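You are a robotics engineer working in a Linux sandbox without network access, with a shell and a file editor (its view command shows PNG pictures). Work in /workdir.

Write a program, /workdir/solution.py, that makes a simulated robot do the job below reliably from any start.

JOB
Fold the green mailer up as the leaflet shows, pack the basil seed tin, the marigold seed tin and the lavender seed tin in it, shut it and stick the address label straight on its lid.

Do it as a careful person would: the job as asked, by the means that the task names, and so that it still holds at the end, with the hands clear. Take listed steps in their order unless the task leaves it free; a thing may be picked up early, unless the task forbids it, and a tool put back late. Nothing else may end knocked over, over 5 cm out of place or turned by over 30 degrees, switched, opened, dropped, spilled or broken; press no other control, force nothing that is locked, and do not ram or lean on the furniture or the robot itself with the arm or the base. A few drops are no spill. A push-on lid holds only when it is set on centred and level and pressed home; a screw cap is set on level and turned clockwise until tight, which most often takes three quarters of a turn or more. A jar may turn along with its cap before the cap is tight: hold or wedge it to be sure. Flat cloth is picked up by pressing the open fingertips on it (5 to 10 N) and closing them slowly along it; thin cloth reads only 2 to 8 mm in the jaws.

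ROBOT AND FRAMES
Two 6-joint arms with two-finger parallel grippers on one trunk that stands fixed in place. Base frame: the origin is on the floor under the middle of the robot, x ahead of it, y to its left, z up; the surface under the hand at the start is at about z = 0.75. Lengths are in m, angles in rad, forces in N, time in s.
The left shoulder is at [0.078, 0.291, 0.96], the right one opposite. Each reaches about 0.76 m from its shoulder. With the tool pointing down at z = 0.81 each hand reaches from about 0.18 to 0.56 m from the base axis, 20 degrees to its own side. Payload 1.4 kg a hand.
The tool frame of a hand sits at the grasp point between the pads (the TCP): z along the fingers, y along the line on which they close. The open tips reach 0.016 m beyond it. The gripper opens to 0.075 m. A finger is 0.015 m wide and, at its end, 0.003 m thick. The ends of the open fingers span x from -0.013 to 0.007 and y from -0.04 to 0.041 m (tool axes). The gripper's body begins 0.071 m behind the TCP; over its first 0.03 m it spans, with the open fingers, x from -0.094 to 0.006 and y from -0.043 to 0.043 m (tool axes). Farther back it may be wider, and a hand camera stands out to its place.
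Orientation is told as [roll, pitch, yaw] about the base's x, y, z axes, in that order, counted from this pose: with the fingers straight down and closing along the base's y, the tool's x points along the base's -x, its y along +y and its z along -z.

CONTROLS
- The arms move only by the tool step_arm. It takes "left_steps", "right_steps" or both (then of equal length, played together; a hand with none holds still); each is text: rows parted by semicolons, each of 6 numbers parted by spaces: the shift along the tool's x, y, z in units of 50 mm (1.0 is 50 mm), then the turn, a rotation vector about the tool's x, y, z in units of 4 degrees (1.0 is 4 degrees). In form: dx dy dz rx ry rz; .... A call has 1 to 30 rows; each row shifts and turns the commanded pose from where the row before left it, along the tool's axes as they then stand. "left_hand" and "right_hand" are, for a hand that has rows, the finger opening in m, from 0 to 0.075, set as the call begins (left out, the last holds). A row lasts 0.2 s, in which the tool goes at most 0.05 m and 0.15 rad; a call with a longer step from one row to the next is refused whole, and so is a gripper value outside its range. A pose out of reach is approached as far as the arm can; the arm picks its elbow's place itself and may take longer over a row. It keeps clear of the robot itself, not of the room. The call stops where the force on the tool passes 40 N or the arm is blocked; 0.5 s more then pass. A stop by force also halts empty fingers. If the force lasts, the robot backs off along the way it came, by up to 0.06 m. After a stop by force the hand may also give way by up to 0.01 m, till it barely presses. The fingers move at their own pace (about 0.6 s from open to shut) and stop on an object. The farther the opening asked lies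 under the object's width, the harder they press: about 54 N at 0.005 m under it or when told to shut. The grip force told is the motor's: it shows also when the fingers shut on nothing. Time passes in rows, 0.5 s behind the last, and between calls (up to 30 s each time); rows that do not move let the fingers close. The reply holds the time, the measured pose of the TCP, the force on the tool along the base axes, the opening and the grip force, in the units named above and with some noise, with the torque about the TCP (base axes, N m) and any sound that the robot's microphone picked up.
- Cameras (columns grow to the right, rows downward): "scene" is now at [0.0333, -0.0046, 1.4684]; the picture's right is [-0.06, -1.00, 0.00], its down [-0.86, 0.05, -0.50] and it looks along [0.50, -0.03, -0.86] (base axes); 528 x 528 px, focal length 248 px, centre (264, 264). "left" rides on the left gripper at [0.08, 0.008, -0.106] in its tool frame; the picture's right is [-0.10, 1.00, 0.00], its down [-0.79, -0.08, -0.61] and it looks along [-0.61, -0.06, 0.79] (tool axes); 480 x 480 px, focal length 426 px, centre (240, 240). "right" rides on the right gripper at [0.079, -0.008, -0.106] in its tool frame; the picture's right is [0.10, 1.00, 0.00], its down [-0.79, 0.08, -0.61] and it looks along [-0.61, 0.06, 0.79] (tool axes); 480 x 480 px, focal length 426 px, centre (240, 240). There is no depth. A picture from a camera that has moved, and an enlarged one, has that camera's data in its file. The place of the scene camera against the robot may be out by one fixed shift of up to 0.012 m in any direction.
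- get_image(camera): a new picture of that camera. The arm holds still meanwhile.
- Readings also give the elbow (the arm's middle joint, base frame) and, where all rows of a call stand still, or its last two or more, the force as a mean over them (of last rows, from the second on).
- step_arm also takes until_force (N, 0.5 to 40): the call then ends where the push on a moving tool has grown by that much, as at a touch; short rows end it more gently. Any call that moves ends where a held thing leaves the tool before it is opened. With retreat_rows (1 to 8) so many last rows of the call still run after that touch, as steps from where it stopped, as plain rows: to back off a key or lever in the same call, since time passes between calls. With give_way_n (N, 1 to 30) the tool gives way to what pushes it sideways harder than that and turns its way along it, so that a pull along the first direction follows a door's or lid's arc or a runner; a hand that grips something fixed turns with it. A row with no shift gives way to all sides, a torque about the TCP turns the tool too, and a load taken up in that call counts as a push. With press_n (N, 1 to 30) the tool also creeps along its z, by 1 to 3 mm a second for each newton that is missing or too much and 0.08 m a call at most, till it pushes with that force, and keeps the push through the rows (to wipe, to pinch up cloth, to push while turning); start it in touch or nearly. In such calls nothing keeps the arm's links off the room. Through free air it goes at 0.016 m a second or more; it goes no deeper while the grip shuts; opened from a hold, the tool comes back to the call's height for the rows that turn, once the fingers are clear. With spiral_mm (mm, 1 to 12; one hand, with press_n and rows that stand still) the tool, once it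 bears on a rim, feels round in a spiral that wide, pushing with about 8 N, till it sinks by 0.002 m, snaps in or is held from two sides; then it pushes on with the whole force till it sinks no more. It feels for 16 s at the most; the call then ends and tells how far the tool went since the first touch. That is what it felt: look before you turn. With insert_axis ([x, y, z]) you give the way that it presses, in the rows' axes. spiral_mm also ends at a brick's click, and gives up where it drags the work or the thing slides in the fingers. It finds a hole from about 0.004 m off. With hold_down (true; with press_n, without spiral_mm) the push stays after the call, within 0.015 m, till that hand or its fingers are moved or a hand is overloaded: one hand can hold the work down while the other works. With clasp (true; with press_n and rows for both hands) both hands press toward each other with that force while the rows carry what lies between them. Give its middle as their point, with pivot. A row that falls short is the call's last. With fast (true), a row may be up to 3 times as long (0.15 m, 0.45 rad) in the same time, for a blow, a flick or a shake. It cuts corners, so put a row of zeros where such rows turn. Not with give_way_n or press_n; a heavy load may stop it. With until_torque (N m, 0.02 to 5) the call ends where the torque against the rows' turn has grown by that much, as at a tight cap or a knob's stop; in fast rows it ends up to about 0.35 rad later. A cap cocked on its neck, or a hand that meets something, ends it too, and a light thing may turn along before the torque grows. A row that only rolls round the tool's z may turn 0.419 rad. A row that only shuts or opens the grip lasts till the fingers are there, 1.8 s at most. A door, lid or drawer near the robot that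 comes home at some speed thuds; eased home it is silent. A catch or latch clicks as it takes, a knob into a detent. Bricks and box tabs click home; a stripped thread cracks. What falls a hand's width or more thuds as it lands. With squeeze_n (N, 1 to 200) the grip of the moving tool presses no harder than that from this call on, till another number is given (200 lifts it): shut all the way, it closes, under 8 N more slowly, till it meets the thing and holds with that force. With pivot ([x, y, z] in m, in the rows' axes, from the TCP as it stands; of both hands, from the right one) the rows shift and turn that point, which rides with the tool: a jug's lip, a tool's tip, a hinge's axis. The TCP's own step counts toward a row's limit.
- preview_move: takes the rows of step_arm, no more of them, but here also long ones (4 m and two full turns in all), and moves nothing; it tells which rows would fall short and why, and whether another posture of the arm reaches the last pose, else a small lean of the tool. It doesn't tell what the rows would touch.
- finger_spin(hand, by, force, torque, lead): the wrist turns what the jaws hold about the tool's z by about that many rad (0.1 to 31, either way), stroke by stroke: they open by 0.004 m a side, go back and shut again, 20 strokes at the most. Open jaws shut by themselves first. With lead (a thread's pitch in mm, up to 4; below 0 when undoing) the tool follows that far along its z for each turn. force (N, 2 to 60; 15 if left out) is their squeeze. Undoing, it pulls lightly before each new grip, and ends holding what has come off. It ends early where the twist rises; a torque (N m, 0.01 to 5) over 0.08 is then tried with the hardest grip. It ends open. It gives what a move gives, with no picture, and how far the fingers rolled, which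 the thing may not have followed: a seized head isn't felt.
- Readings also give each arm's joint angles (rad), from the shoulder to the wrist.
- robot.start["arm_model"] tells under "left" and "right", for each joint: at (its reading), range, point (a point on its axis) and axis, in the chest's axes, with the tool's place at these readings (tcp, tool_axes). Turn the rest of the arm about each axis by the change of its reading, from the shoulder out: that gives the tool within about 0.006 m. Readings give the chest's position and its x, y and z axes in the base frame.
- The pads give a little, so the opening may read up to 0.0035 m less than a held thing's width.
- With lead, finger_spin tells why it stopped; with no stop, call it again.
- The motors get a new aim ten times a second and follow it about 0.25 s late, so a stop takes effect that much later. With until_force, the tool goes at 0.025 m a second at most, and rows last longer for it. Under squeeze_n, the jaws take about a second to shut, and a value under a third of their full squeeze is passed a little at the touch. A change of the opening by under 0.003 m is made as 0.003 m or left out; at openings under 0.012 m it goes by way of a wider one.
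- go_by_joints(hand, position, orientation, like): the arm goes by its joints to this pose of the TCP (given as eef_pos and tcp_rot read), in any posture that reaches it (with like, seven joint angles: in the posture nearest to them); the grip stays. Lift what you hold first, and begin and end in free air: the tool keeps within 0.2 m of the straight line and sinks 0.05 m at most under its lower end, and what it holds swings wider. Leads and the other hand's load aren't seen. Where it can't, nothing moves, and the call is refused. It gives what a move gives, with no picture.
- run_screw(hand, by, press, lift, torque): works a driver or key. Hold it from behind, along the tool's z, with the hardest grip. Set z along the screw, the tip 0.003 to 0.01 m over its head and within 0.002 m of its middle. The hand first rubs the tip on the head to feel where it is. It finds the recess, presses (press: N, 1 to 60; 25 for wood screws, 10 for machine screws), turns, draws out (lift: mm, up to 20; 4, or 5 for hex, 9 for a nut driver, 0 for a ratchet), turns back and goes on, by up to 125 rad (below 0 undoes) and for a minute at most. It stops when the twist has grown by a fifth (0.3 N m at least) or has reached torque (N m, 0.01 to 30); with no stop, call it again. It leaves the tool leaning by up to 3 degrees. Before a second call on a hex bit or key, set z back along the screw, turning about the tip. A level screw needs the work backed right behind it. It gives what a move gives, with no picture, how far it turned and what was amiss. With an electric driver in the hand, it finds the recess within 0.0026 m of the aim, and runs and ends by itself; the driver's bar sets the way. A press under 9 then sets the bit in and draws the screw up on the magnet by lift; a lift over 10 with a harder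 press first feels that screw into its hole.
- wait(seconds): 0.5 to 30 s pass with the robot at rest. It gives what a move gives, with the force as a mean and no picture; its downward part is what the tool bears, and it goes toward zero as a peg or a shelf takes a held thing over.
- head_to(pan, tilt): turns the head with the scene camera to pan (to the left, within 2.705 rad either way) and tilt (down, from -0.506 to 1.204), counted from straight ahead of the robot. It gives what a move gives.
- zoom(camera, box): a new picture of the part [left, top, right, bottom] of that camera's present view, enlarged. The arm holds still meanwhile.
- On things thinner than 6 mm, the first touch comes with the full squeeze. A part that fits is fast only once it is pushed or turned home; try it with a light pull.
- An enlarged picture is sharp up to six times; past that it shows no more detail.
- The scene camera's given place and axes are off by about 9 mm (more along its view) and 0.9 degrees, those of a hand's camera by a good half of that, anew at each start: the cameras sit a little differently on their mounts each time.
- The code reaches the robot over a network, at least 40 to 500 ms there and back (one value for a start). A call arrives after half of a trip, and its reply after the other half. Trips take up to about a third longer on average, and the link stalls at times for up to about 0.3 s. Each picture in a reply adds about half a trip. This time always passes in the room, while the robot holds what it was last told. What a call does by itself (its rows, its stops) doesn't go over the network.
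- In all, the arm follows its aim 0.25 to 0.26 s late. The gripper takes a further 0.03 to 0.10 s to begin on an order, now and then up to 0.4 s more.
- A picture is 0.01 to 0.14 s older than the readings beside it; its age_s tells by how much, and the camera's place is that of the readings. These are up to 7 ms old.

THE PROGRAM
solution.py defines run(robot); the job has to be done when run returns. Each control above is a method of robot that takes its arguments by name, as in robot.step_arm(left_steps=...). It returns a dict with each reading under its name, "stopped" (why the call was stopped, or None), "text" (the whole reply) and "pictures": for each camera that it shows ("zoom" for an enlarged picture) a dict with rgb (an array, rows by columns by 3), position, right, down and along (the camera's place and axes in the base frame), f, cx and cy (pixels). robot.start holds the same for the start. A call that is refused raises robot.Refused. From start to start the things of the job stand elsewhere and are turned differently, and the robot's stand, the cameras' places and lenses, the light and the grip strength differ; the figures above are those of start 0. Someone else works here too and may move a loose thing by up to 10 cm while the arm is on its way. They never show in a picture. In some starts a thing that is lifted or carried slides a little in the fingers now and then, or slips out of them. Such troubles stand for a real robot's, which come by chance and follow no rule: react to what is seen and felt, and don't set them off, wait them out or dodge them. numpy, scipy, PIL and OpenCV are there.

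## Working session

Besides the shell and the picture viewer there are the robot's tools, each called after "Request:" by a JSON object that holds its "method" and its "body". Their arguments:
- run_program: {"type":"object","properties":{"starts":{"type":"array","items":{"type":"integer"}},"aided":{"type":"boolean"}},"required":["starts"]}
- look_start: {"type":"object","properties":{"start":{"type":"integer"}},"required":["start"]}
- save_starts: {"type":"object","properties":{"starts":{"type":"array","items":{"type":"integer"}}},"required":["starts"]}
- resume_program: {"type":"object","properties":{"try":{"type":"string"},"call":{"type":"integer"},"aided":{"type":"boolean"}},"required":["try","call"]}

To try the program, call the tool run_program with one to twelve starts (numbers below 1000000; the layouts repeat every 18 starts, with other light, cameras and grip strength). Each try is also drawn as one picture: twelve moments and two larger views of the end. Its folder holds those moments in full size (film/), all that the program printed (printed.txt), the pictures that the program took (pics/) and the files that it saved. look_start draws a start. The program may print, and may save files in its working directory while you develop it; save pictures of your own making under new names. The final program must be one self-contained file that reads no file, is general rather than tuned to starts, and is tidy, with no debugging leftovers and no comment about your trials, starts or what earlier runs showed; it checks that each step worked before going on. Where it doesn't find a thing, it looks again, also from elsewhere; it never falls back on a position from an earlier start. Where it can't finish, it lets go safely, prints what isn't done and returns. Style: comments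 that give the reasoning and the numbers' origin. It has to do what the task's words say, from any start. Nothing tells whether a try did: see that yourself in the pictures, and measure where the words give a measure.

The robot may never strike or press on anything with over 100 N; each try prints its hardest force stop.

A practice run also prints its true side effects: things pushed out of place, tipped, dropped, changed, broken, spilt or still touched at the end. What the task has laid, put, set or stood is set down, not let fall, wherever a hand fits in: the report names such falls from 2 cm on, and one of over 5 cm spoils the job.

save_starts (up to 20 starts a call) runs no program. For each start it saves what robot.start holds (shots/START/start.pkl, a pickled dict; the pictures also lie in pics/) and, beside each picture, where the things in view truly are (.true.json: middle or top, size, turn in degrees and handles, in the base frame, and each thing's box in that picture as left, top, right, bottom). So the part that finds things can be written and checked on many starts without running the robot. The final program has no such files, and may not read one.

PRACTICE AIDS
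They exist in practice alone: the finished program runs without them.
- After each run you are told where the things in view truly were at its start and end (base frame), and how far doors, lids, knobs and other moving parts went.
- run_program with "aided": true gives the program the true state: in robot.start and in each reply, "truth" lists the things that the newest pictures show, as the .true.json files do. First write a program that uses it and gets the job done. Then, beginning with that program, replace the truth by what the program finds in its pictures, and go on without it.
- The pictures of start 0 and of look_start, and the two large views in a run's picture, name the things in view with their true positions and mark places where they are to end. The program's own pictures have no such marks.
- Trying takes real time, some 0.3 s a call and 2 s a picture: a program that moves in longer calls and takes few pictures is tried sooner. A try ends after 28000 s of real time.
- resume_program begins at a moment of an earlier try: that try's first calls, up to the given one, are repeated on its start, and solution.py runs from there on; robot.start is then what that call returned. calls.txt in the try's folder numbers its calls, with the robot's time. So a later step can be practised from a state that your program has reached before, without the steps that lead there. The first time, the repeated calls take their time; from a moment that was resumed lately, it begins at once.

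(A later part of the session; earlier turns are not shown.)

```bash
cd /workdir && cat src/e_job.py
```

```text
# ---------------------------------------------------------------- the job

MAX_TRIES = 4  # for each step
CARD = .6, 4  # card reads about 1.5 in the jaws, and empty jaws read 0


class Moved(Exception):
    """The mailer has been put elsewhere for a step, which has to begin with a new look."""


class Worker(Watcher):
    """Moves in the box frame."""

    def go(self, side, goal, width=None):
        self.travel(side, self.frame @ goal, self.blocks(), width)

    def to(self, side, *goals, **options):
        self.move({side: [self.frame @ goal for goal in goals]}, **options)

    def force_to(self, side, goals, limit, **options):
        self.follow({side: [self.frame @ goal for goal in goals]}, limit, **options)

    def at(self, side):
        return inverse(self.frame) @ self.hands[side].wanted

    def reach(self, side, goal):
        """Along the fingers to a pose close to something: the last of the way slowly."""
        self.to(side, goal @ back_off(12))
        self.settle(side, rounds=2)
        self.to(side, goal, step=4, keep=True)

    def lift_off(self, side, height=70):
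        self.press(side, 0 * Z, rows=3)
        self.to(side, shift(0, 0, height) @ self.at(side))

    def let_go_floor(self, side):
        self.press(side, 0 * Z, rows=3)
        self.to(side, shift(0, 0, 15) @ self.at(side) @ back_off(65))

    def set_down(self, side, goal, width, force, above=65):
        """Puts the fingertips on the card and presses."""
        self.go(side, shift(0, 0, above) @ goal, width)
        if not self.hands[-side].push.any():
            self.glance()
        self.to(side, shift(0, 0, 7) @ goal)
        self.settle(side)
        self.to(side, goal, step=4, keep=True)
        self.press(side, -force * Z)

    def hold(self, role, above=65):
        self.set_down(role.side, role.tip, 0, role.force, above)

    def pinch(self, side, what):
        self.grip(side, 0)
        log(self, 'pinched', side)  #D
        if not CARD[0] < self.hands[side].width < CARD[1]:
            raise Trouble(f"the jaws did not get hold of the {what}")

    def place_for(self, *parts):
        """The best team for each part of a step. If the arms lack room, the mailer is moved instead."""
        placer, now = Placer(self.arms, self.things.values(), self.edge, self.angles), place_of(self.frame)
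        rating, chosen = placer.cast(parts, now)
        if rating > (.6 if self.moves < 2 else .25 if self.moves < 4 else 0):
            say('place', now.round(), '%.2f' % rating)  #D
            return chosen
        goal, best = placer.best(parts, now)
        say('place', now.round(), '%.2f' % rating, goal.round(), '%.2f' % best)  #D
        if rating > .6 * best:
            return chosen
        if not best or self.moves > 7:
            raise Trouble("there is no place on the table at which the arms reach")
        by_wall = self.angles["front"] > 60 and self.angles["lid"] < 70
        way, team = placer.way(now, goal, wall_grips(self.angles["front"]) if by_wall else drag_grips(self.angles))
        (self.carry if by_wall else self.drag)(box_frame(*way.T), *team)
        raise Moved

    def best_way(self, side, ways, width, thing):
        """ways holds lists of poses (base frame) for taking something off a thing; the key of the one with the most room."""
        placer = Placer(self.arms, [self.things[name] for name in self.things if name != thing], self.edge, self.angles)
        roles = [Role(side, [(inverse(self.frame) @ tip, width) for tip in poses], how=key) for key, poses in ways.items()]
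        rating, chosen = placer.cast([alone(*roles)], place_of(self.frame))
        say('way %.2f' % rating, chosen and chosen[0][0].how)  #D
        if not chosen:
            raise Trouble(f"the {NAME[side]} hand does not reach the {thing}")
        return chosen[0][0].how

    def drag(self, frames, *team):
        """Pressed fingertips take the card along. They creep on it by about 1 mm a second, so the way is
        made briskly, and the soft arms are helped by a level push as great as the table's friction."""
        for role in team:
            self.hold(role, above=40)
        goals = self.joint_goals({role.side: [frame @ role.tip for frame in frames[:0:-3][::-1]] for role in team}, 9)
        for first in [*range(0, len(goals[RIGHT]), 4), -1]:
            runs, pushes = {side: run[first:][:4] for side, run in goals.items()}, {}
            for role in team:
                hand = self.hands[role.side]
                ahead, j = (hand.arm.tip(runs[role.side][-1]) - hand.tip)[:3, 3] * (1, 1, 0), hand.arm.jacobian(hand.q)[0][:3]
                # A hand that has fallen behind is pushed harder, and relieved of the load that its lag adds.
                spring = np.linalg.solve(j / STIFFNESS @ j.T, hand.lag * (1, 1, 0))
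                pushes[role.side] = role.force * (.55 * ahead / max(np.linalg.norm(ahead), 6) - Z) + .6 * spring * (1, 1, -1)
            self.play(runs, pushes=pushes)
            say('    ', first, *[(self.hands[s].lag[:2].round(), self.hands[s].force[2].round()) for s in goals])  #D
        self.frame = frames[-1]
        log(self, 'slid', RIGHT, LEFT)  #D
        self.play({side: run[-1:] * 3 for side, run in goals.items()}, pushes={side: 0 * Z for side in goals})
        self.move({side: shift(0, 0, 40) @ self.hands[side].wanted for side in goals})
        self.park(RIGHT, LEFT)

    def carry(self, frames, role):
        """Held by its front wall and lifted a little, the mailer slides on its far end and nothing digs in."""
        side, ((tip, width), (before, _)) = role.side, role.poses
        self.go(side, before, width)
        self.glance()
        self.to(side, tip)
        self.settle(side)
        self.pinch(side, "front wall")
        self.follow({side: [frame @ shift(0, 0, 4) @ tip for frame in frames[1:]]}, 6, step=12, rows=5, free=Z)
        self.frame = frames[-1]
        self.to(side, tip, keep=True)
        self.settle(side, within=2)
        log(self, 'slid', side)  #D
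        self.grip(side, width)
        self.to(side, before)
        self.park(side)

    def pry(self, side, edge, times=1):
        """Each time leaves more of a bend. The finger with the greater load stays put, and that has to be
        the heel. If the jaws fall shut, the way the hand was drawn tells which finger slid and so how to
        lean it next time."""
        hand, first = self.hands[side], -1
        for _ in range(8):
            self.set_down(side, edge.pry(first), edge.span + 6, PRY_FORCE, above=25)
            before = hand.tip[:3, 3]
            self.grip(side, 0, squeeze=12)
            drawn = (hand.tip[:3, 3] - before) @ self.frame[:3, :3] @ edge.outward
            log(self, 'squeezed %.1f' % drawn, side)  #D
            self.to(side, *[edge.pry(first + tilt) for tilt in (1, 2, 3, 4, 5, 7)], keep=True)
            if hand.width > 28:
                self.to(side, edge.pry(first + 29), step=7, keep=True)
                self.call("wait", seconds=1.5)
            if hand.width > 28:
                times -= 1
            elif CARD[0] < hand.width < CARD[1]:
                times = 0  # the flap has shot up between the jaws
            else:
                first += .8 if drawn > 2 else -.8
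            log(self, 'pried', side)  #D
            self.press(side, 0 * Z, rows=3)
            self.to(side, shift(0, 0, 25) @ self.at(side), widths={side: edge.span + 12}, step=4)
            log(self, 'pry rest', side)  #D
            if not times:
                return
        raise Trouble("the edge of a flap could not be pried up")

    def get_under(self, side, edge):
        """Feels for the table beside the pried edge, then slides a fingertip just above it under the edge."""
        self.go(side, edge.lift(-9, 35), edge.opening)
        self.to(side, edge.lift(-9, 6))
        self.settle(side)
        self.to(side, edge.lift(-9, -2), step=4, keep=True)
        z = float(np.clip(-self.hands[side].lag[2], -1, 6))
        log(self, 'touch z=%.1f' % z, side)  #D
        self.to(side, edge.lift(-9, z), keep=True)
        self.force_to(side, [edge.lift(4, z)], 4, step=4, free=Z)
        self.settle(side, free=Z)
        log(self, 'under', side)  #D


class Job(Worker):
    def __init__(self, robot):
        super().__init__(robot)
        self.moves, self.wing_bends, self.in_jaws, self.laid, self.rubbed = 0, {}, None, False, False

    def fold_front(self):
        workers = [edge.role(side, (edge.lift(-9, 0), 40), (front_arc(edge, 90), 40), (front_arc(edge, 150), 40))
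                   for edge in FRONT_EDGES for side in (LEFT, RIGHT) if side * edge.point[0] > 0]
        holders = [role for side in (RIGHT, LEFT) for role in holds(side, [(side * 60, 20, 2)], 16, {"front": 150})]
        (worker, holder), = self.place_for(teams(workers, holders))
        side, edge, angle = worker.side, worker.how, self.angles["front"]
        say('   ', NAME[side], edge.point, edge.upright.round(2), edge.slope, 'holder', holder.tip[:3, 2].round(2), holder.tip[:3, 0].round(2))  #D
        self.hold(holder)
        if angle < 14:
            self.pry(side, edge, 2 if angle < 9 else 1)
        if angle < 30:
            self.get_under(side, edge)
        else:
            self.go(side, front_arc(edge, angle - 20) @ back_off(50), edge.opening)
            self.reach(side, front_arc(edge, angle - 20))
        self.force_to(side, [front_arc(edge, a) for a in np.arange(149, max(10, angle - 20), -5)[::-1]], 12)
        self.settle(side, 12)
        snap(self, 'set', side, -side)  #D
        self.call("wait", seconds=10)
        self.to(side, *[front_arc(edge, a) for a in range(130, 69, -10)])
        self.to(side, shift(0, -10, 50) @ self.at(side))
        self.angles["front"] = 86
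        self.lift_off(-side)
        self.park(side, -side)

    def take_flat_lid(self):
        """One finger lifts tuck, lid and back wall from below, until the jaws can slide on over the tuck."""
        def rim(angles):
            return apply(panel_poses(angles)["tuck"], edge.point)

        def lifted(back, deep, width=40):
            _, y, z = rim({"back": back, "lid": .72 * back, "tuck": max(self.angles["tuck"], 14)})
            tip = edge.lift(edge.point[1] - y, z)
            return tip @ shift(0, np.sign(tip[1, 1]) * (40 - width) / 2, deep)

        edge = TUCK_EDGE
        height = rim(self.angles)[2]
        if height > 130:
            grasp = lid_grasp(self.angles["back"], self.angles["lid"])
            wide = shift(*(rim(self.angles) - rim({**self.angles, "tuck": 0})) / 2) @ grasp
            self.go(RIGHT, wide @ back_off(80), 56)
            self.to(RIGHT, wide, grasp)
            return self.pinch(RIGHT, "lid")
        if height < 9:
            self.pry(RIGHT, edge)
        first = max(2, (height - rim({"tuck": self.angles["tuck"]})[2]) / 5 - 3)  # the rim rises by about 5 for each degree of the back wall
        if height < 35:
            self.get_under(RIGHT, edge)
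        else:
            self.go(RIGHT, lifted(first, -40), edge.opening)
        self.force_to(RIGHT, [lifted(a, 8) for a in np.linspace(first, 26, 5)], 4, step=12, rows=3)
        snap(self, 'lifted', RIGHT, LEFT, at=(0, 120, 60))  #D
        self.to(RIGHT, lifted(26, 58), step=8)
        self.settle(RIGHT)
        self.to(RIGHT, lifted(26, 58, 10), widths={RIGHT: 12}, step=6)
        self.pinch(RIGHT, "lid")

    def fold_back(self):
        worker = TUCK_EDGE.role(RIGHT, (TUCK_EDGE.lift(-9, 0), 40), (lid_grasp(30, 22), 40), (lid_grasp(150, -80), 2))
        (_, holder), = self.place_for(teams([worker], holds(LEFT, [(x, -17, 2) for x in (0, -40, 40)], 16, {"front": 88, "back": 150, "lid": -80})))
        self.hold(holder)
        self.take_flat_lid()
        # Pulled straight, back wall and lid tell how far from the floor's crease the jaws hold.
        x = self.at(RIGHT)[0, 3]
        self.force_to(RIGHT, [lid_grasp(60, 0, x)], 6, step=10)
        self.press(RIGHT, self.frame[:3, :3] @ (0, 3, 5))
        held = inverse(self.frame) @ self.hands[RIGHT].tip
        y = FLOOR_Y + np.hypot(held[1, 3] - FLOOR_Y, held[2, 3] - MID)
        say('felt', x, y)  #D
        self.press(RIGHT, 0 * Z, rows=2)

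        def holding(*keys):
            return [lid_grasp(back, lid, x, y) for back, lid in along(keys, 6)]

        keys = [(60, 0), (110, -48), (150, -80)]
        self.force_to(RIGHT, holding(*keys), 12, step=10)
        self.settle(RIGHT, 12)
        log(self, 'set', RIGHT, LEFT)  #D
        self.call("wait", seconds=10)
        self.to(RIGHT, *holding(keys[-1], (88, -38)))
        log(self, 'back', RIGHT)  #D
        self.grip(RIGHT, 40)
        self.to(RIGHT, self.at(RIGHT) @ back_off(75))
        self.angles.update(back=84, lid=-41, tuck=8)
        self.lift_off(LEFT)
        self.park(RIGHT, LEFT)

    def fold_ear(self, side, wall):
        def sweep(first, last):
            return [ear_push(side, wall, a, self.angles[wall]) for a in np.linspace(first, last, 2 + int(abs(last - first) / 10))]

        now = self.angles[wall + " ear", side]
        poses = sweep(min(now, 60) - 21, 155)
        # The leaning fingers have to pass behind an ear that is bent back.
        poses[0] = shift(0, np.sign(PANELS[wall][1][1]) * max(0, -10 - now) / 2, 0) @ poses[0]
        worker = Role(side, [(tip, 0) for tip in (poses[0] @ back_off(65), *poses[::6], poses[-1])])
        (_, holder), = self.place_for(teams([worker], holds(-side, [(-side * 25, 0, 2), (-side * 50, 0, 2)], 12, self.angles)))
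        self.hold(holder)
        self.go(side, poses[0] @ back_off(65), 0)
        self.reach(side, poses[0])
        log(self, 'behind', side)  #D
        self.force_to(side, poses[1:], 6, rows=3)
        self.settle(side, 6)
        log(self, 'ear', side)  #D
        self.call("wait", seconds=10)
        self.to(side, *[shift(0, 0, 13 - tip[2, 3]) @ tip for tip in sweep(145, 65)])
        self.to(side, self.at(side) @ back_off(55))
        self.angles[wall + " ear", side] = 88
        self.lift_off(-side)
        self.park(side, -side)

    def stand_wall(self, side, wall):
        now = self.angles[wall]
        self.go(side, ear_grasp(side, wall, now) @ back_off(45), 36)
        self.reach(side, ear_grasp(side, wall, now))
        self.pinch(side, "ear")
        self.force_to(side, [ear_grasp(side, wall, a) for a in np.linspace(now, 94, 5)], 6)
        self.settle(side, 6)
        log(self, 'stood', side)  #D
        self.grip(side, 30)
        self.to(side, self.at(side) @ back_off(45))
        self.angles[wall] = 88
        log(self, 'left', side)  #D

    def place_for_side(self, side):
        """The roles of the other hand: on the floor while the wall is rolled, and farther off while it is pressed home."""
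        roller = side_edge(side).role(side, (rim_push(side, 9, 6, 9), 0), (face_push(side, 160), 0), (inner_grasp(side, 60, 45), 0),
                                      (straddle(side, 10, 44, 36, 74), 74), (straddle(side, 90, 18, 0, 7), 7))
        presser = Role(side, [(ridge_press(side, swing, 30), 58) for swing in (82, 0)], 24)
< truncated lines 305-390 >
...e(side)
        self.hold(near)
        for wall in ("front", "back"):
            if self.angles[wall] < 84:
                self.stand_wall(side, wall)
        if self.angles["outer", side] < 22:
            self.lift_outer_wall(side)
        self.close_side(side)
        self.press_home(side, far)

    @property
    def opened(self):
        return 180 - self.angles["back"] - self.angles["lid"]

    def lid_team(self, side, out, *more):
        first = over_tuck(side, out, self.opened, 0)
        taker = Role(side, [(tip, 60) for tip in (first @ back_off(55), first, tuck_grasp(side, out))] + [(tip, 2) for tip in more])
        return [(taker, Role(-side, [(ridge_hold(-side, -22), 0)], 14))]

    def take_lid(self, side, out):
        """One hand holds the tray down, the other pulls the lid upright and pinches its tuck."""
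        poses = [over_tuck(side, out, opened, self.angles["tuck"]) for opened in np.linspace(self.opened, 90, 5)]
        self.set_down(-side, ridge_hold(-side, -22), 0, 14, above=40)
        self.go(side, poses[0] @ back_off(55), 60)
        self.to(side, *poses, tuck_grasp(side, out))
        self.settle(side)
        self.pinch(side, "lid")
        snap(self, 'lid', side, -side, at=(0, 40, 100))  #D
        self.angles["lid"], self.angles["tuck"] = 90 - self.angles["back"], 0

    def fold_wing(self, side):
        def sweep(first, last):
            return [wing_push(side, a) for a in np.linspace(first, last, 2 + int(abs(last - first) / 10))]

        # A crease keeps about 0.64 of any further bend. To pass between side wall and tuck, a wing has to rest at 88 to 96.
        now = self.angles["wing", side]
        bend = min(172, self.wing_bends[side] + (92.5 - now) / .64) if side in self.wing_bends and now > 60 else 148
        poses = sweep(min(now, 85) - 28, bend)
        pusher = Role(side, [(tip, 0) for tip in (poses[0] @ back_off(45), *poses[::6], poses[-1])])
        self.place_for(self.lid_team(-side, 42), [(pusher, Role(-side, [(tuck_grasp(-side, 42), 2)]))])
        self.take_lid(-side, 42)
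        self.press(-side, -7 * Z)
        self.lift_off(side, 25)
        self.go(side, poses[0] @ back_off(45))
        self.reach(side, poses[0])
        log(self, 'behind', side, -side)  #D
        self.force_to(side, poses[1:], 6, rows=3)
        self.settle(side, 6)
        snap(self, 'wing', side, -side, at=(0, 40, 100))  #D
        self.call("wait", seconds=10)
        self.wing_bends[side] = bend
        self.to(side, *sweep(bend - 10, 60))
        self.to(side, self.at(side) @ back_off(45))
        self.angles.update({("wing", side): 88}, lid=-12, tuck=6)
        self.press(-side, 0 * Z, rows=3)
        self.grip(-side, 55)
        self.to(-side, self.at(-side) @ back_off(55))
        self.park(side, -side)

    def fold_tuck(self, side):
        keys = [(90, 0), (105, 40), (135, 85), (160, 122), (174, 144)]
        self.place_for(self.lid_team(side, 20, *[tuck_grasp(side, 20, *key) for key in keys[2::2]]))
        self.take_lid(side, 20)
        self.force_to(side, [tuck_grasp(side, 20, *key) for key in along(keys, 3)], 6, step=10, rows=3)
        self.settle(side, 6)
        snap(self, 'tuck', side, -side, at=(0, 40, 100))  #D
        self.call("wait", seconds=10)
        self.to(side, *[tuck_grasp(side, 20, *key) for key in along([keys[-1], (135, 82)], 4)])
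        self.grip(side, 35)
        self.to(side, self.at(side) @ back_off(50))
        self.angles.update(lid=-45, tuck=82)
        self.lift_off(-side, 40)
        self.park(side, -side)

    def find_tin(self, name):
        """A tin that is not on the tray may have been moved, or have slipped out on its way."""
        def find(picture, point):
            foot = find_tins(picture, self.tray[:3, 3], 90, TRAY_FLOOR).get(name)
            on_tray = foot is not None and np.abs(apply(inverse(self.tray), foot)[:2]).max() < TRAY_SIDE / 2
            return foot if on_tray else find_tins(picture, point, 170, 0).get(name)

        return self.seek(name + " tin", find, 190, np.linspace(self.tray[:3, 3], self.frame[:3, 3], 3))

    def holds_tin(self):
        return 2 * TIN_RADIUS - 6 < self.hands[LEFT].width < 2 * TIN_RADIUS + 2

    def put_tin(self, place):
        self.move({LEFT: shift(0, 0, 22) @ place})
        self.settle(LEFT)
        self.move({LEFT: shift(0, 0, -2) @ place}, step=5, keep=True)
        self.grip(LEFT, 50)
        self.move({LEFT: shift(0, 0, 70) @ place}, keep=True)

    def pack_tin(self, name):
        hand, place = self.hands[LEFT], TIN_PLACES[name]
        self.place_for(alone(Role(LEFT, [(shift(0, 0, z) @ tip, 50) for tip in TIN_PLACES.values() for z in (0, 75)])))
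        foot = self.find_tin(name)
        grasps = {a: tin_grasp(foot, apply(turn(Z, a), unit([*(hand.arm.foot - foot[:2]), 0]))) for a in (0, 30, -30, 60, -60, 90, -90)}
        grasp = grasps[self.best_way(LEFT, {a: [tip, shift(0, 0, 55) @ tip] for a, tip in grasps.items()}, 64, "tray")]
        self.travel(LEFT, shift(0, 0, 50) @ grasp, self.blocks(), 64)
        tinlog(self, 'over', name)  #D
        there = find_tins(self.hand_picture(LEFT)[0], foot, 15, foot[2] - TABLE_Z, .18).get(name)
        if there is None or np.linalg.norm(there - foot) > 11:
            raise Trouble("the tin has been moved")
        self.move({LEFT: shift(0, 0, 20) @ grasp})
        self.settle(LEFT)
        self.move({LEFT: grasp}, step=6, keep=True)
        self.grip(LEFT, 0, squeeze=25)
        tinlog(self, 'tin', name)  #D
        try:
            self.move({LEFT: shift(0, 0, 55) @ grasp})
            if self.holds_tin():
                self.go(LEFT, shift(0, 0, 75) @ place)
                self.glance()
        except Trouble:
            if self.holds_tin():
                self.travel(LEFT, shift(0, 0, 55) @ grasp, self.blocks())
                self.put_tin(grasp)
            raise
        if not self.holds_tin():
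            raise Trouble("the tin is not in the jaws")
        tinlog(self, 'above', name)  #D
        self.put_tin(self.frame @ place)
        self.packed.add(name)
        tinlog(self, 'left', name)  #D
        self.park(LEFT)

    def shut_parts(self, side):
        first = shift(0, 20, 0) @ lid_push(side, self.opened, 72, 0)
        held = [first @ back_off(62), first, lid_push(side, 90, 72, 0), lid_push(side, 50, 72, -8), lid_push(side, *wedge(50, 126))]
        holding = ridge_hold(-side, -30)
        return ([(Role(side, [(tip, 60) for tip in held]), Role(-side, [(holding, 0), (shift(0, 0, 8) @ holding @ back_off(70), 0)], 14))],
                alone(Role(side, [(lid_push(side, *key), key[1]) for key in ((0, 60, 0), wedge(19, 126))], 12)))

    def shut(self, side):
        def through(*keys):
            for key in keys:
                self.force_to(side, [lid_push(side, *key)], 4, step=5, rows=6, widths={side: key[1]})
                log(self, str(np.round(key)), side)  #D
                if np.linalg.norm(self.hands[side].lag) > 14 or self.hands[side].width > key[1] + 7:
                    raise Trouble("the lid did not follow")

        # The open mailer is the easier to move, so the place has to suit the label as well.
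        self.place_for(*self.shut_parts(side), *self.label_parts())
        self.set_down(-side, ridge_hold(-side, -30), 0, 14, above=40)
        poses = [lid_push(side, opened, 72, np.interp(opened, [54, 75], [-8, 0])) for opened in np.linspace(self.opened, 54, 10)]
        self.go(side, shift(0, 20, 0) @ poses[0] @ back_off(62), 72)
        self.to(side, shift(0, 20, 0) @ poses[0], *poses)
        self.grip(side, 72, squeeze=10)
        through((53, 62, -10), (52, 52, -10), *[wedge(50, tuck) for tuck in (84, 100, 114, 126)])
        snap(self, 'wedge', side, -side, at=(0, 0, 70), half=130)  #D
        self.press(-side, 0 * Z, rows=3)
        self.to(-side, shift(0, 0, 8) @ self.at(-side), shift(0, 0, 8) @ self.at(-side) @ back_off(70))
        through(*[wedge(opened, 126) for opened in (42, 34, 26, 19)])
        snap(self, 'in', side, at=(0, 0, 70), half=130)  #D
        through(wedge(19, 104), (18, 42, 18), (15, 52, 6), (8, 60, 0), (0, 60, 0))
        self.press(side, -12 * Z)
        log(self, 'pressed', side)  #D
        self.grip(side, 60)
        self.lift_off(side, 50)
        self.angles.update(lid=90, tuck=90)
        self.park(side, -side)

    def label_grip(self):
        return self.best_way(RIGHT, {grip: label_peel(self.label, grip) for grip in LABEL_GRIPS}, 30, "feeder")

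    def label_parts(self):
        grip = self.in_jaws or self.label_grip()
        first, last = label_lay(45, grip), label_lay(3, grip)
        layer = Role(RIGHT, [(first, 2), (last, 2), (last @ back_off(50), 12)])
        return [(layer, Role(LEFT, [(lid_touch(LEFT, 0, 12), 0)], 10))], alone(Role(LEFT, [(lid_touch(LEFT, 0, y), 0) for y in (36, -38)], 8))

    def peel_label(self):
        self.note(None, self.seek("label", lambda picture, point: find_label(picture, point, 100, point[2]), 120, [self.label[:3, 3]]))
        grip = self.label_grip()
        before, grasp, *lifting = label_peel(self.label, grip)
        self.travel(RIGHT, before, self.blocks(), 30)
        lablog(self, 'before')  #D
        self.move({RIGHT: grasp @ back_off(12)})
        self.settle(RIGHT)
        self.move({RIGHT: grasp}, step=6, keep=True)
        self.grip(RIGHT, 0)
        log(self, 'label pinched', RIGHT)  #D
        self.move({RIGHT: lifting}, step=8)
        lablog(self, 'lifted %s' % (grip,))  #D
        self.in_jaws, self.peeled = grip, True

    def stick_label(self):
        """The label's far end is put on the lid first, and the rest is lowered onto it."""
        def laid(slope):
            return label_lay(slope, grip)

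        if not self.in_jaws:
            self.place_for(*self.label_parts())
            self.peel_label()
        grip = self.in_jaws
        self.go(RIGHT, shift(0, 0, 50) @ laid(47))
        lablog(self, 'above')  #D
        self.glance()
        self.to(RIGHT, shift(0, 0, 15) @ laid(47))
        self.settle(RIGHT)
        lablog(self, 'close')  #D
        self.in_jaws, self.laid = None, True
        for slope in (47, 35, 22, 14, 9):
            self.to(RIGHT, laid(slope), step=5, keep=True)
            self.settle(RIGHT, 2, rounds=1)
        lablog(self, 'laid')  #D
        # The glue clings to the lower finger, so the other hand holds the label down while it is drawn out.
        self.go(LEFT, shift(0, 0, 40) @ lid_touch(LEFT, 0, 12), 0)
        self.reach(LEFT, lid_touch(LEFT, 0, 12))
        self.press(LEFT, -10 * Z)
        self.grip(RIGHT, 14)
        self.to(RIGHT, *[shift(0, -way, .3 * way) @ laid(9) for way in (8, 20, 40)], step=6)
        self.to(RIGHT, self.at(RIGHT) @ back_off(40))
        lablog(self, 'drawn')  #D
        self.lift_off(LEFT, 40)
        self.park(RIGHT, LEFT)

    def rub_label(self):
        self.go(LEFT, shift(0, 0, 40) @ lid_touch(LEFT, 0, 38), 0)
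        self.glance()
        for y in (38, 20, 0, -20, -38):
            self.to(LEFT, shift(0, 0, 15) @ lid_touch(LEFT, 0, y), lid_touch(LEFT, 0, y), step=8)
            self.press(LEFT, -9 * Z)
            self.lift_off(LEFT, 15)
        self.rubbed = True
        self.lift_off(LEFT, 30)
        self.park(LEFT)
        lablog(self, 'done')  #D

    def duties(self):
        """The steps in the leaflet's order: what is to be done, whether it is, and the method with its arguments."""
        angles, shut = self.angles, self.opened < 5
        yield "fold up the front wall", angles["front"] > (72 if angles["back"] < 20 else 55), self.fold_front
        yield "fold up the back wall", angles["back"] > (72 if angles["front ear", RIGHT] < 20 else 55), self.fold_back
        for side in (RIGHT, LEFT):
            for wall in ("front", "back"):
                yield f"fold in the {NAME[side]} {wall} ear", angles[wall + " ear", side] > 75, self.fold_ear, side, wall
        for side in (RIGHT, LEFT):
            roll = angles["top", side] + angles["inner", side]
            yield f"crease the {NAME[side]} inner wall", roll > 65, self.crease_roll, side
            yield f"roll over the {NAME[side]} side wall", roll > 172, self.fold_side, side
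        for side in (LEFT, RIGHT):
            yield f"fold in the {NAME[side]} wing", shut or angles["wing", side] > (0 if angles["tuck"] > 65 else 89), self.fold_wing, side
        yield "fold in the tuck", shut or angles["tuck"] > 65, self.fold_tuck, RIGHT
        for name in TIN_PLACES:
            yield f"pack the {name} tin", name in self.packed, self.pack_tin, name
        yield "shut the lid", shut, self.shut, LEFT
        yield "stick on the label", self.laid, self.stick_label
        yield "press the label down", self.rubbed, self.rub_label

    def withdraw(self):
        """Lets go of all but the label, and backs out the way the fingers went in. A hand that holds the mailer down goes last."""
        for side, hand in sorted(self.hands.items(), key=lambda item: np.linalg.norm(item[1].push)):
            if np.abs(hand.q - PARKED).max() < .1:
                continue
            widths = {} if side == RIGHT and self.in_jaws else {side: min(hand.width + 12, 75)}
            with suppress(Trouble):
                self.play({side: [hand.q] * 4}, widths, {side: 0 * Z}, squeeze_n=200)
            for up, back in ((10, 55), (45, 0)):
                with suppress(Trouble):
                    self.move({side: shift(0, 0, up) @ hand.tip @ back_off(back)})
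        self.park(RIGHT, LEFT)

    def work(self):
        """Does the first step that is not done, looks at what came of it, and so on."""
        tries = {}
        while True:
            self.look()
            what, _, step, *arguments = next((duty for duty in self.duties() if not duty[1]), (None, None, None))
            if not what:
                return
            if tries.get(what, 0) == MAX_TRIES:
                raise Trouble(f"could not {what}")
            begin(self, what)  #D
            try:
                step(*arguments)
            except Moved:
                self.moves += 1
                continue
            except Trouble as trouble:
                print(f"While trying to {what}: {trouble}")
                log(self, 'TROUBLE %s' % trouble, RIGHT, LEFT)  #D
                self.withdraw()
            tries[what], self.moves = tries.get(what, 0) + 1, 0

    def give_up(self):
        self.withdraw()
        if self.in_jaws:
            before, grasp, *lifting = label_peel(self.label, self.in_jaws)
            self.travel(RIGHT, lifting[-1], self.blocks())
            self.move({RIGHT: lifting[::-1] + [grasp]}, step=8)
            self.in_jaws = None
            self.withdraw()


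def run(robot):
    job = Job(robot)
    try:
        job.survey()
        job.work()
    except Trouble as trouble:
        print(f"Stopped: {trouble}. Not done:", "; ".join(duty[0] for duty in job.duties() if not duty[1]))
        with suppress(Trouble):
            job.give_up()
```

```bash
cd /workdir && cat src/d_moves.py src/e_eyes.py
```

```text
# ---------------------------------------------------------------- the hands' poses, in the box frame

PARKED = np.array([-.8, -.2, 1.95, 1.15, 1.57, 0])  # joints: drawn back and swung out of the scene camera's view


def lean(right, back):
    """Direction from the fingertips to the wrist of a hand that leans by so many degrees."""
    return unit([np.tan(np.radians(right)), np.tan(np.radians(back)), 1])


def back_off(distance):
    return shift(0, 0, -distance)


def touching(point, back, camera, finger=None, width=0):
    """Pose that has at point the camera-side corner of the fingertip which lies toward finger."""
    axes = hand_pose((0, 0, 0), back, camera)
    across = 0 if finger is None else np.sign(axes[:3, 1] @ finger) * width / 2
    return shift(*(point - apply(axes, (6, across, 0)))) @ axes


def along(keys, parts):
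    keys = np.array(keys, float)
    return [a + (b - a) * f for a, b in zip(keys, keys[1:]) for f in np.linspace(0, 1, parts + 1)[1:]]


def holds(side, spots, force, *states, leans=(14, 25, 36), twists=(0, -45, 45, -90, 90)):
    """Shut fingers that press on one of the spots, leaning any way that clears the card in these states."""
    card, roles = Obstacles([panel for angles in states for panel in mailer_blocks(np.eye(4), angles, spots[0][2] + 6)]), []
    for slope in leans:
        for heading, twist in grid(range(0, 360, 30), twists if slope < 30 else twists[:3]):
            back, camera = (cos(heading) * sin(slope), sin(heading) * sin(slope), cos(slope)), (cos(heading + twist), sin(heading + twist), 0)
            roles += [Role(side, [(touching(np.array(spot), back, np.array(camera)), 0)], force) for spot in spots]
    return [role for role in roles if card.distance(role.balls[:, :3], role.balls[:, 3]) > 3]


def drag_grips(angles):
    """Both hands on the shut lid, or on the flat blank and so far apart that they turn it without slipping."""
    if angles["lid"] > 70:
        return teams(*[holds(side, [(side * 62, 0, 51)], 9, leans=(12, 22), twists=(0, -90, 90)) for side in (RIGHT, LEFT)], 20)
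    spots = [(110, 0, 2), (160, 0, 2), (95, 168, 2), (30, 230, 2)]
    rights, lefts = (holds(side, [(side * x, y, z) for x, y, z in spots], 9, angles, leans=(12,), twists=(0, -90, 90)) for side in (RIGHT, LEFT))
    return [(a, b) for a in rights for b in lefts if np.linalg.norm((a.tip - b.tip)[:3, 3]) > 210]


def wall_grips(angle):
    """Pinches on the front wall, beside its thumb notch."""
    wall = panel_poses({"front": angle})["front"]
    tips = [wall @ hand_pose((x, -FLOOR_Y - 25, MID), (sin(out * camera), -cos(out), 0), camera * X)
            for out in (15, 0, 35, -15) for camera in (1, -1) for x in (-35, 35)]
    return alone(*[Role(side, [(tip, 30), (tip @ back_off(40), 30)]) for tip in tips for side in (RIGHT, LEFT)])


class Edge:
    """The free edge of a flat flap. A fingertip is too blunt to get under it. So one finger presses on
    the card behind the crease, the other squeezes against the edge and lifts it by friction as the
    hand tilts; the crease keeps enough of that bend for a fingertip."""
    opening = 40

    def __init__(self, point, outward, span, camera, camera_lean, slope=30):
        self.point, self.outward, self.span, self.camera, self.slope = np.array(point, float), outward, span, camera, slope
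        self.upright = Z + camera * np.tan(np.radians(camera_lean))

    def pry(self, tilt):
        # Turned by 4 degrees so that the fingertip's lowest corner meets the edge first.
        heel = self.point - self.span * self.outward + 2 * Z
        flat = touching(heel, self.upright, self.camera, -self.outward, self.span + 6)
        return turn(cross(self.outward, Z), tilt, heel) @ turn(cross(self.outward, self.camera), 4, heel) @ flat

    def lift(self, inward, z):
        """The hand leans outward by its slope, and the outer fingertip is so far within the flat edge."""
        back = self.upright + self.outward * np.tan(np.radians(self.slope))
        return touching(self.point - inward * self.outward + z * Z, back, self.camera, self.outward, self.opening)

    def role(self, side, *poses):
        return Role(side, [(self.pry(0), self.span + 6), (self.pry(28), self.span), *poses], PRY_FORCE, self)


PRY_FORCE = 18
FRONT_EDGES = [Edge((x, -103, 0), -Y, 62, camera * X, camera_lean, slope)
               for slope in (30, 20) for camera_lean in (16, 28, 5) for x in (-70, 70, -40, 40) for camera in (1, -1)]
# The back wall is folded with the lid pointing to the right: the robot is then toward +x.
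TUCK_EDGE = Edge((0, 253.3, 0), Y, 62, X, 10, 35)


def side_edge(side):
    return Edge((side * 188.5, -22, 0), side * X, 46, -Y, 14)


def front_arc(edge, angle):
    radius = np.interp(angle, [10, 60], [45, 38])
    return edge.lift(WALL - radius * cos(angle), 1 + radius * sin(angle))


def lid_grasp(back, lid, x=-15, y=TUCK_Y - 11):
    """The jaws reach over the tuck onto the lid and hold both as one flat piece."""
    return panel_poses({"back": back, "lid": lid})["lid"] @ hand_pose((x, y, MID), (sin(9), cos(9), 0), X)


def ear_push(side, wall, angle, wall_angle):
    """Shut fingers on the outside of an ear of the "front" or "back" wall. A push high up would tip the
    wall inward and jam the ear on the card below it, so the tips begin low and rise. Later they sink
    again, and their drag keeps the wall from being pushed outward."""
    out, end = np.interp(angle, [20, 80], [41, 34]), -1 if wall == "front" else 1
    ear = panel_poses({wall: wall_angle, (wall + " ear", side): angle})[wall + " ear", side]
    x, y, _ = apply(ear, (side * (EAR_X + out), end * (FLOOR_Y + 14), -5))
    at = x, y, np.interp(angle, [0, 55, 150], [11, 25, 15])
    if wall == "front":
        return hand_pose(at, lean(side * 42, np.interp(angle, [10, 150], [-18, 7])), side * X)
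    # Held sideways, the hand clears the lid's wing.
    return hand_pose(at, lean(side * np.interp(angle, [40, 120], [42, 28]), np.interp(angle, [10, 150], [4, -33])), -Y)


def ear_grasp(side, wall, wall_angle):
    """Pinch from above on an ear that is folded in."""
    _, crease, axis, _ = PANELS[wall]
    end = np.sign(crease[1])
    return turn(axis, wall_angle - 90, crease) @ hand_pose((side * EAR_X, end * (FLOOR_Y - 27), 28), lean(0, -12 - 8 * end), -Y)


def inner_wall(side, outer, roll):
    """roll is the angle of the inner wall against the outer one; the narrow top takes little of it."""
    return panel_poses({("outer", side): outer, ("top", side): roll / 8, ("inner", side): roll * 7 / 8})["inner", side]


def on_inner_wall(side, outer, roll, depth):
    return apply(inner_wall(side, outer, roll), (side * (188.5 - depth), -12, 0))


def rim_push(side, roll, overlap, off=0):
    """Shut, upright fingers with the inner wall's rim on their back, so much above the tip. Pushed
    edgewise like this, the inner wall rises and the outer wall stays flat."""
    return touching(on_inner_wall(side, 0, roll, 0) + (side * (3.5 + off), 0, -overlap), lean(0, -14), -Y)


def face_push(side, roll):
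    return touching(on_inner_wall(side, 0, roll, 19), lean(side * 25, -14), -Y, -side * X, 6)


def inner_grasp(side, outer, roll):
    return inner_wall(side, outer, roll) @ hand_pose((side * 166.5, -6, MID), (side * cos(14), -sin(14), 0), -Y)


def straddle(side, outer, height, slope, width):
    """The outer finger's tip on the outer wall, height from its crease; the other finger is over the box."""
    at = apply(turn(-side * Y, outer, (side * FLOOR_X, 0, MID)), (side * (FLOOR_X + height), -12, 0))
    return touching(at, lean(side * slope, -14), -Y, side * X, width)


def ridge_press(side, swing, height, width=58):
    """The inner finger keeps the rolled wall shut with its straight edge, while the open hand swings
    round it by so many degrees until the other finger stands over the wall's ridge."""
    back = lean(side * np.interp(swing, [0, 80], [0, -4]), np.interp(swing, [0, 60], [-14, -28]))
    return touching(np.array([side * 80.5, -18, height]), back, (side * sin(swing), -cos(swing), 0), (-side, -1, 0), width)


def ridge_hold(side, y=0):
    """The sloping side of the shut fingers lies on a finished side wall, the hand well outside the box."""
    return hand_pose((side * 87, y, 52), lean(side * 34, 0), (-side * cos(35), -sin(35), 0)) @ shift(13, 0, 9)


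def lid_poses(opened, tuck=0):
    """The panels with the tray finished and the lid opened by so many degrees; 90 is upright."""
    return panel_poses({"back": 90, "lid": 90 - opened, "tuck": tuck})


def tuck_grasp(side, out, opened=90, tuck=0):
    """Pinch over the tuck's rim; the hand leans out to its own side by so many degrees."""
    return lid_poses(opened, tuck)["tuck"] @ hand_pose((side * (out - 10), TUCK_Y + 19, MID), (side * sin(out), cos(out), 0), side * X)


def over_tuck(side, out, opened, tuck):
    """The open jaws stand upright over the tuck's rim, the back finger the nearer to it."""
    rim, upright = (apply(lid_poses(*angles)["tuck"], TUCK_EDGE.point) for angles in ((opened, tuck), (90, 0)))
    return shift(*(rim - upright + (opened - 90) * np.array([0, -.3, .1]))) @ tuck_grasp(side, out)


def wing_push(side, angle):
    """Shut fingers on the outside of a wing of the upright lid."""
    wing = panel_poses({"back": 90, ("wing", side): angle})["wing", side]
    at = apply(wing, (side * (WING_X + np.interp(angle, [20, 80], [26, 29])), LID_Y + 60, -5))
    return hand_pose(at, lean(side * 52, np.interp(angle, [0, 150], [8, -35])), side * X)


def lid_push(side, opened, width, forward):
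    """The back finger is on the lid's outside, 27 from the tuck's crease, or hooks that crease while
    the lid leans back. The hand leans forward by so many degrees."""
    lid = lid_poses(opened)["lid"]
    at = apply(lid, (side * 10, TUCK_Y - 27, 0)) if opened < 90 else apply(lid, (side * 10, TUCK_Y, 0)) - 25 * Z
    return touching(at, lean(side * 22, -forward), side * X, Y, width)


def wedge(opened, tuck):
    """The arguments of lid_push that put the front fingertip on the tuck, as far from the crease."""
    return opened, 54 * cos(tuck / 2) + 2, tuck / 2 - opened


def tin_grasp(foot, toward):
    """Pinch on a tin that stands at foot; the hand leans 25 degrees toward its camera's side."""
    return hand_pose(np.add(foot, 6 * Z), Z + np.tan(np.radians(25)) * np.array(toward), np.array(toward))


# The first tin goes to the back, the others in front of it on either side: 7 apart and clear of the wings.
TIN_PLACES = {"basil": tin_grasp((0, 20, 2), -Y), "marigold": tin_grasp((43, -5, 2), -X),
              "lavender": tin_grasp((-43, -5, 2), (-cos(20), -sin(20), 0))}


# The leaflet has the label 20 right of the lid's middle, its long side from front to back.
LABEL_HALF = np.array([30, 47.5, 0])
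LABEL_AT = np.array([20, FLOOR_Y - (TUCK_Y - LID_Y) / 2, 51])
LABEL_GRIPS = [(40, 1, 0), (45, 1, 0), (40, 1, 10), (45, 1, 10), (40, 1, 20)]  # pitch, camera and swing, the best first


def label_pinch(tip, ahead, pitch, camera, swing):
    """The jaws on the end of a label that runs toward ahead. They slope by pitch and are swung in their
    own plane; camera is 1 to have the camera on the left."""
    return hand_pose(tip, Z * sin(pitch) - ahead * cos(pitch), camera * cross(Z, ahead)) @ turn(Y, swing)


def label_peel(label, grip):
    """The way to the free end of the label on its feeder, the grasp, and the way up and back that peels it off."""
    ahead = label[:3, 0]
    grasp = label_pinch(apply(label, (-32, 0, 2)), ahead, *grip)
    return [grasp @ back_off(60)] + [shift(*(up * Z - back * ahead)) @ grasp for back, up in ((0, 0), (4, 20), (22, 50), (35, 110))]


def label_lay(slope, grip, free=80):
    """The label's far end is on the lid, and its free length rises to the jaws at this slope."""
    return label_pinch(LABEL_AT + (0, LABEL_HALF[1] - free * cos(slope), free * sin(slope)), Y, *grip)


def lid_touch(side, x, y, out=25, back=0):
    return touching(LABEL_AT + (x, y, 0), lean(side * out, back), side * X)


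# ---------------------------------------------------------------- keeping track

WORKPLACE = np.array([420, -60, TABLE_Z])  # the middle of what the two arms reach
ALL_OVER = [WORKPLACE + (0, y, 0) for y in (0, 330, -280)]


class Watcher(Body):
    """Knows the room. frame and angles are the mailer as it was last seen, or as a step should have left it."""

    def __init__(self, robot):
        super().__init__(robot)
        self.arms = {side: hand.arm for side, hand in self.hands.items()}
        self.frame, self.angles, self.seen_angles = None, dict.fromkeys(PANELS, 0), dict.fromkeys(PANELS, 0)
        self.calibration, self.packed, self.peeled = None, set(), False
        # Until the table has been seen, the hands keep above anything that may stand on it.
        self.table, self.things = block((700, 0, TABLE_Z + 30), (1000, 3000, 200)), {}

    def blocks(self):
        mailer = [] if self.frame is None else mailer_blocks(self.frame, self.angles)
        return [self.table, *ROBOT, *self.things.values(), *mailer]

    def park(self, *sides):
        for side in sides:
            hand = self.hands[side]
            if np.abs(hand.goal - PARKED).max() > .01:
                try:
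                    self.travel(side, PARKED, self.blocks())
                except Trouble:
                    # The mailer may not be as it was expected; from higher up it matters less.
                    with suppress(Trouble):
                        self.move({side: shift(0, 0, 60) @ hand.tip})
                    self.travel(side, PARKED, [self.table, *ROBOT, *self.things.values()])

    def zoom(self, point, half):
        """An enlarged scene picture that spans half to either side of a point."""
        lens, seen = self.robot.start["pictures"]["scene"], apply(inverse(self.calibration.scene), point)
        size = len(lens["rgb"])
        radius = int(np.clip(half * lens["f"] / seen[2], size / 12, size / 2))
        u, v = np.clip(seen[:2] / seen[2] * lens["f"] + (lens["cx"], lens["cy"]), radius, size - radius).astype(int).tolist()
        data = self.robot.zoom(camera="scene", box=[u - radius, v - radius, u + radius, v + radius])["pictures"]["zoom"]
        self.last = data  #D
        return Picture(data, self.calibration.scene)

    def overview(self):
        return self.zoom(WORKPLACE, 660)

    def hand_picture(self, side):
        """A picture of the hand's camera, and the joint readings that go with it."""
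        arm, data = self.arms[side], self.robot.get_image(camera=NAME[side])["pictures"][NAME[side]]
        q = arm.refine(camera_pose(data) @ inverse(arm.lens) @ TIP, self.hands[side].q)
        q = q - PLAY * self.hands[side].lead / SLACK
        self.last = data  #D
        return Picture(data, arm.camera(q)), q

    def views(self, half, points):
        """Pictures of the points with each point: the scene camera's and, if they don't serve, a hand's from above."""
        for point in points:
            yield self.zoom(point, half), point
        for point in points:
            side = LEFT if point[1] > 0 else RIGHT
            toward = unit([*(self.arms[side].foot - point[:2]), 0])
            try:
                # The point is then in the upper half of the picture, clear of the fingers.
                self.travel(side, hand_pose(point, Z + .3 * toward, toward) @ shift(44, 0, -184), self.blocks(), 75)
                picture, _ = self.hand_picture(side)
            except Trouble:
                continue
            finally:
                self.park(side)
            yield picture, point

    def seek(self, what, find, half, points):
        for picture, point in self.views(half, points):
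            found = find(picture, point)
            if found is not None:
                return found
        raise Trouble(f"the {what} is nowhere to be seen")

    def sight_blank(self):
        """Finds the flat blank with the scene camera, and tells whether it still lies where it lay."""
        for half in (290, 330, 260, 400):
            frame = find_mailer(self.overview(), {}, range(-180, 180, 6))
            picture = self.zoom(apply(frame, (0, 60, 0)), half)
            frame, _ = refine_mailer(picture, frame, {}, (20, 12, 6, 3))
            fit = fit_camera(picture, frame, 12)
            if fit:
                frame = box_frame(*place_of(self.calibration.scene @ inverse(fit[0])))
                if self.frame is not None and (gap(frame, self.frame) < np.array([4, 1])).all():
                    return True
                self.calibration.new_place(frame, *fit)
                self.frame = self.calibration.frame
                return False
        raise Trouble("the flat mailer is not in view")

    def calibrate(self, side):
        """The readings put a hand up to 25 mm from where it is, so each arm views the blank from many sides."""
        for _ in range(3):
            known = len(self.calibration.views)
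            for q in survey_views(self.arms[side], self.frame, self.obstacles(side, self.blocks()), 16):
                try:
                    self.travel(side, q, self.blocks())
                except Trouble:
                    continue
                self.call("wait", seconds=.5)
                picture, q = self.hand_picture(side)
                fit = fit_camera(picture, self.frame, 45 if len(self.calibration.views) < known + 3 else 20)
                callog(self, side, picture, q, fit)  #D
                if fit:
                    self.calibration.add(side, q, *fit)
                    self.frame = self.calibration.frame
            self.park(side)
            count = len(self.calibration.views)
            if not self.sight_blank():
                self.calibration.forget(known, count)
                self.frame = self.calibration.frame
            elif count - known >= 10:
                return
        raise Trouble(f"the {NAME[side]} arm could not be measured against the mailer")

    def see_room(self):
        """The table's edge, and what the arms and the mailer have to keep away from."""
        picture = self.overview()
        self.edge, self.backdrop = find_table_edge(picture, self.frame), (blind_spots(picture, self.frame), picture.f, picture.centre)
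        self.table = block((self.edge + 500, 0, TABLE_Z - 50), (1000, 3000, 100))
        self.things["leaflet"] = block((find_leaflet(picture, self.frame) + 70, 0, TABLE_Z + 150), (140, 1000, 400))
        self.note(self.seek("tray", lambda picture, _: find_tray(picture), 660, ALL_OVER), None)
        self.note(None, self.seek("label", lambda picture, point: find_label(picture, point, 650, TABLE_Z + FEEDER_TOP), 660, ALL_OVER))

    def note(self, tray, label):
        """New poses of the tray and of the label on its feeder; None for one that was not seen."""
        if tray is not None:
            self.tray, self.things["tray"] = tray, block(tray @ shift(0, 0, 20), (TRAY_SIDE + 6, TRAY_SIDE + 6, 42))
        if label is not None:
            self.label, self.things["feeder"] = label, block(label @ shift(24, 0, -FEEDER_TOP / 2), (145, 120, FEEDER_TOP))

    def survey(self):
        self.park(RIGHT, LEFT)
        self.call("head_to", pan=-.08, tilt=1.05)  # toward the workplace
        self.calibration = Calibration(self.arms, camera_pose(self.robot.get_image(camera="scene")["pictures"]["scene"]))
        self.sight_blank()
        self.see_room()
        for side in (RIGHT, LEFT):
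            self.calibrate(side)
        self.see_room()

    def look(self):
        """With the hands out of the way, sees where the things are and how far the mailer has got."""
        self.park(RIGHT, LEFT)
        picture = self.overview()
        self.note(find_tray(picture), None if self.peeled else find_label(picture, self.label[:3, 3], 170, TABLE_Z + FEEDER_TOP))
        pixels = np.argwhere(picture.mailer())[:, ::-1]
        middle = picture.cast((pixels.min(0) + pixels.max(0)) / 2, TABLE_Z)
        self.watched = middle, np.ptp(pixels, axis=0).max() / 2 / picture.scale(middle) + 45
        picture = self.zoom(*self.watched)
        self.was_green = cv2.dilate(picture.green.astype(np.uint8), disc(6 * picture.scale(middle))) > 0
        guesses = [self.angles] + [self.seen_angles] * (self.angles != self.seen_angles)
        before = self.frame, [dict(guess) for guess in guesses], picture.taken_over(*self.backdrop)  #D
        self.frame, self.angles = Tracker(picture, picture.taken_over(*self.backdrop)).track(self.frame, guesses)
        looklog(self, picture, *before)  #D
        self.seen_angles = dict(self.angles)
        if self.angles["tuck"] > 60 and self.angles["lid"] < 20:
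            inside = find_tins(picture, self.frame[:3, 3], 75, 2)
            self.packed |= {name for name, foot in inside.items() if (np.abs(apply(inverse(self.frame), foot)[:2]) < (68, 42)).all()}

    def glance(self):
        """Someone may move the mailer while a hand is on its way. The arms hide some green, but add none."""
        picture = self.zoom(*self.watched)
        scale = picture.scale(self.watched[0])
        near = cv2.dilate(picture.silhouette(self.frame, self.angles).astype(np.uint8), disc(40 * scale)) > 0
        area = tidy(picture.green & near & ~self.was_green, 0, 1.5 * scale).sum() / scale ** 2
        glancelog(self, area)  #D
        if area > 250:
            raise Trouble("the mailer has been moved")
```

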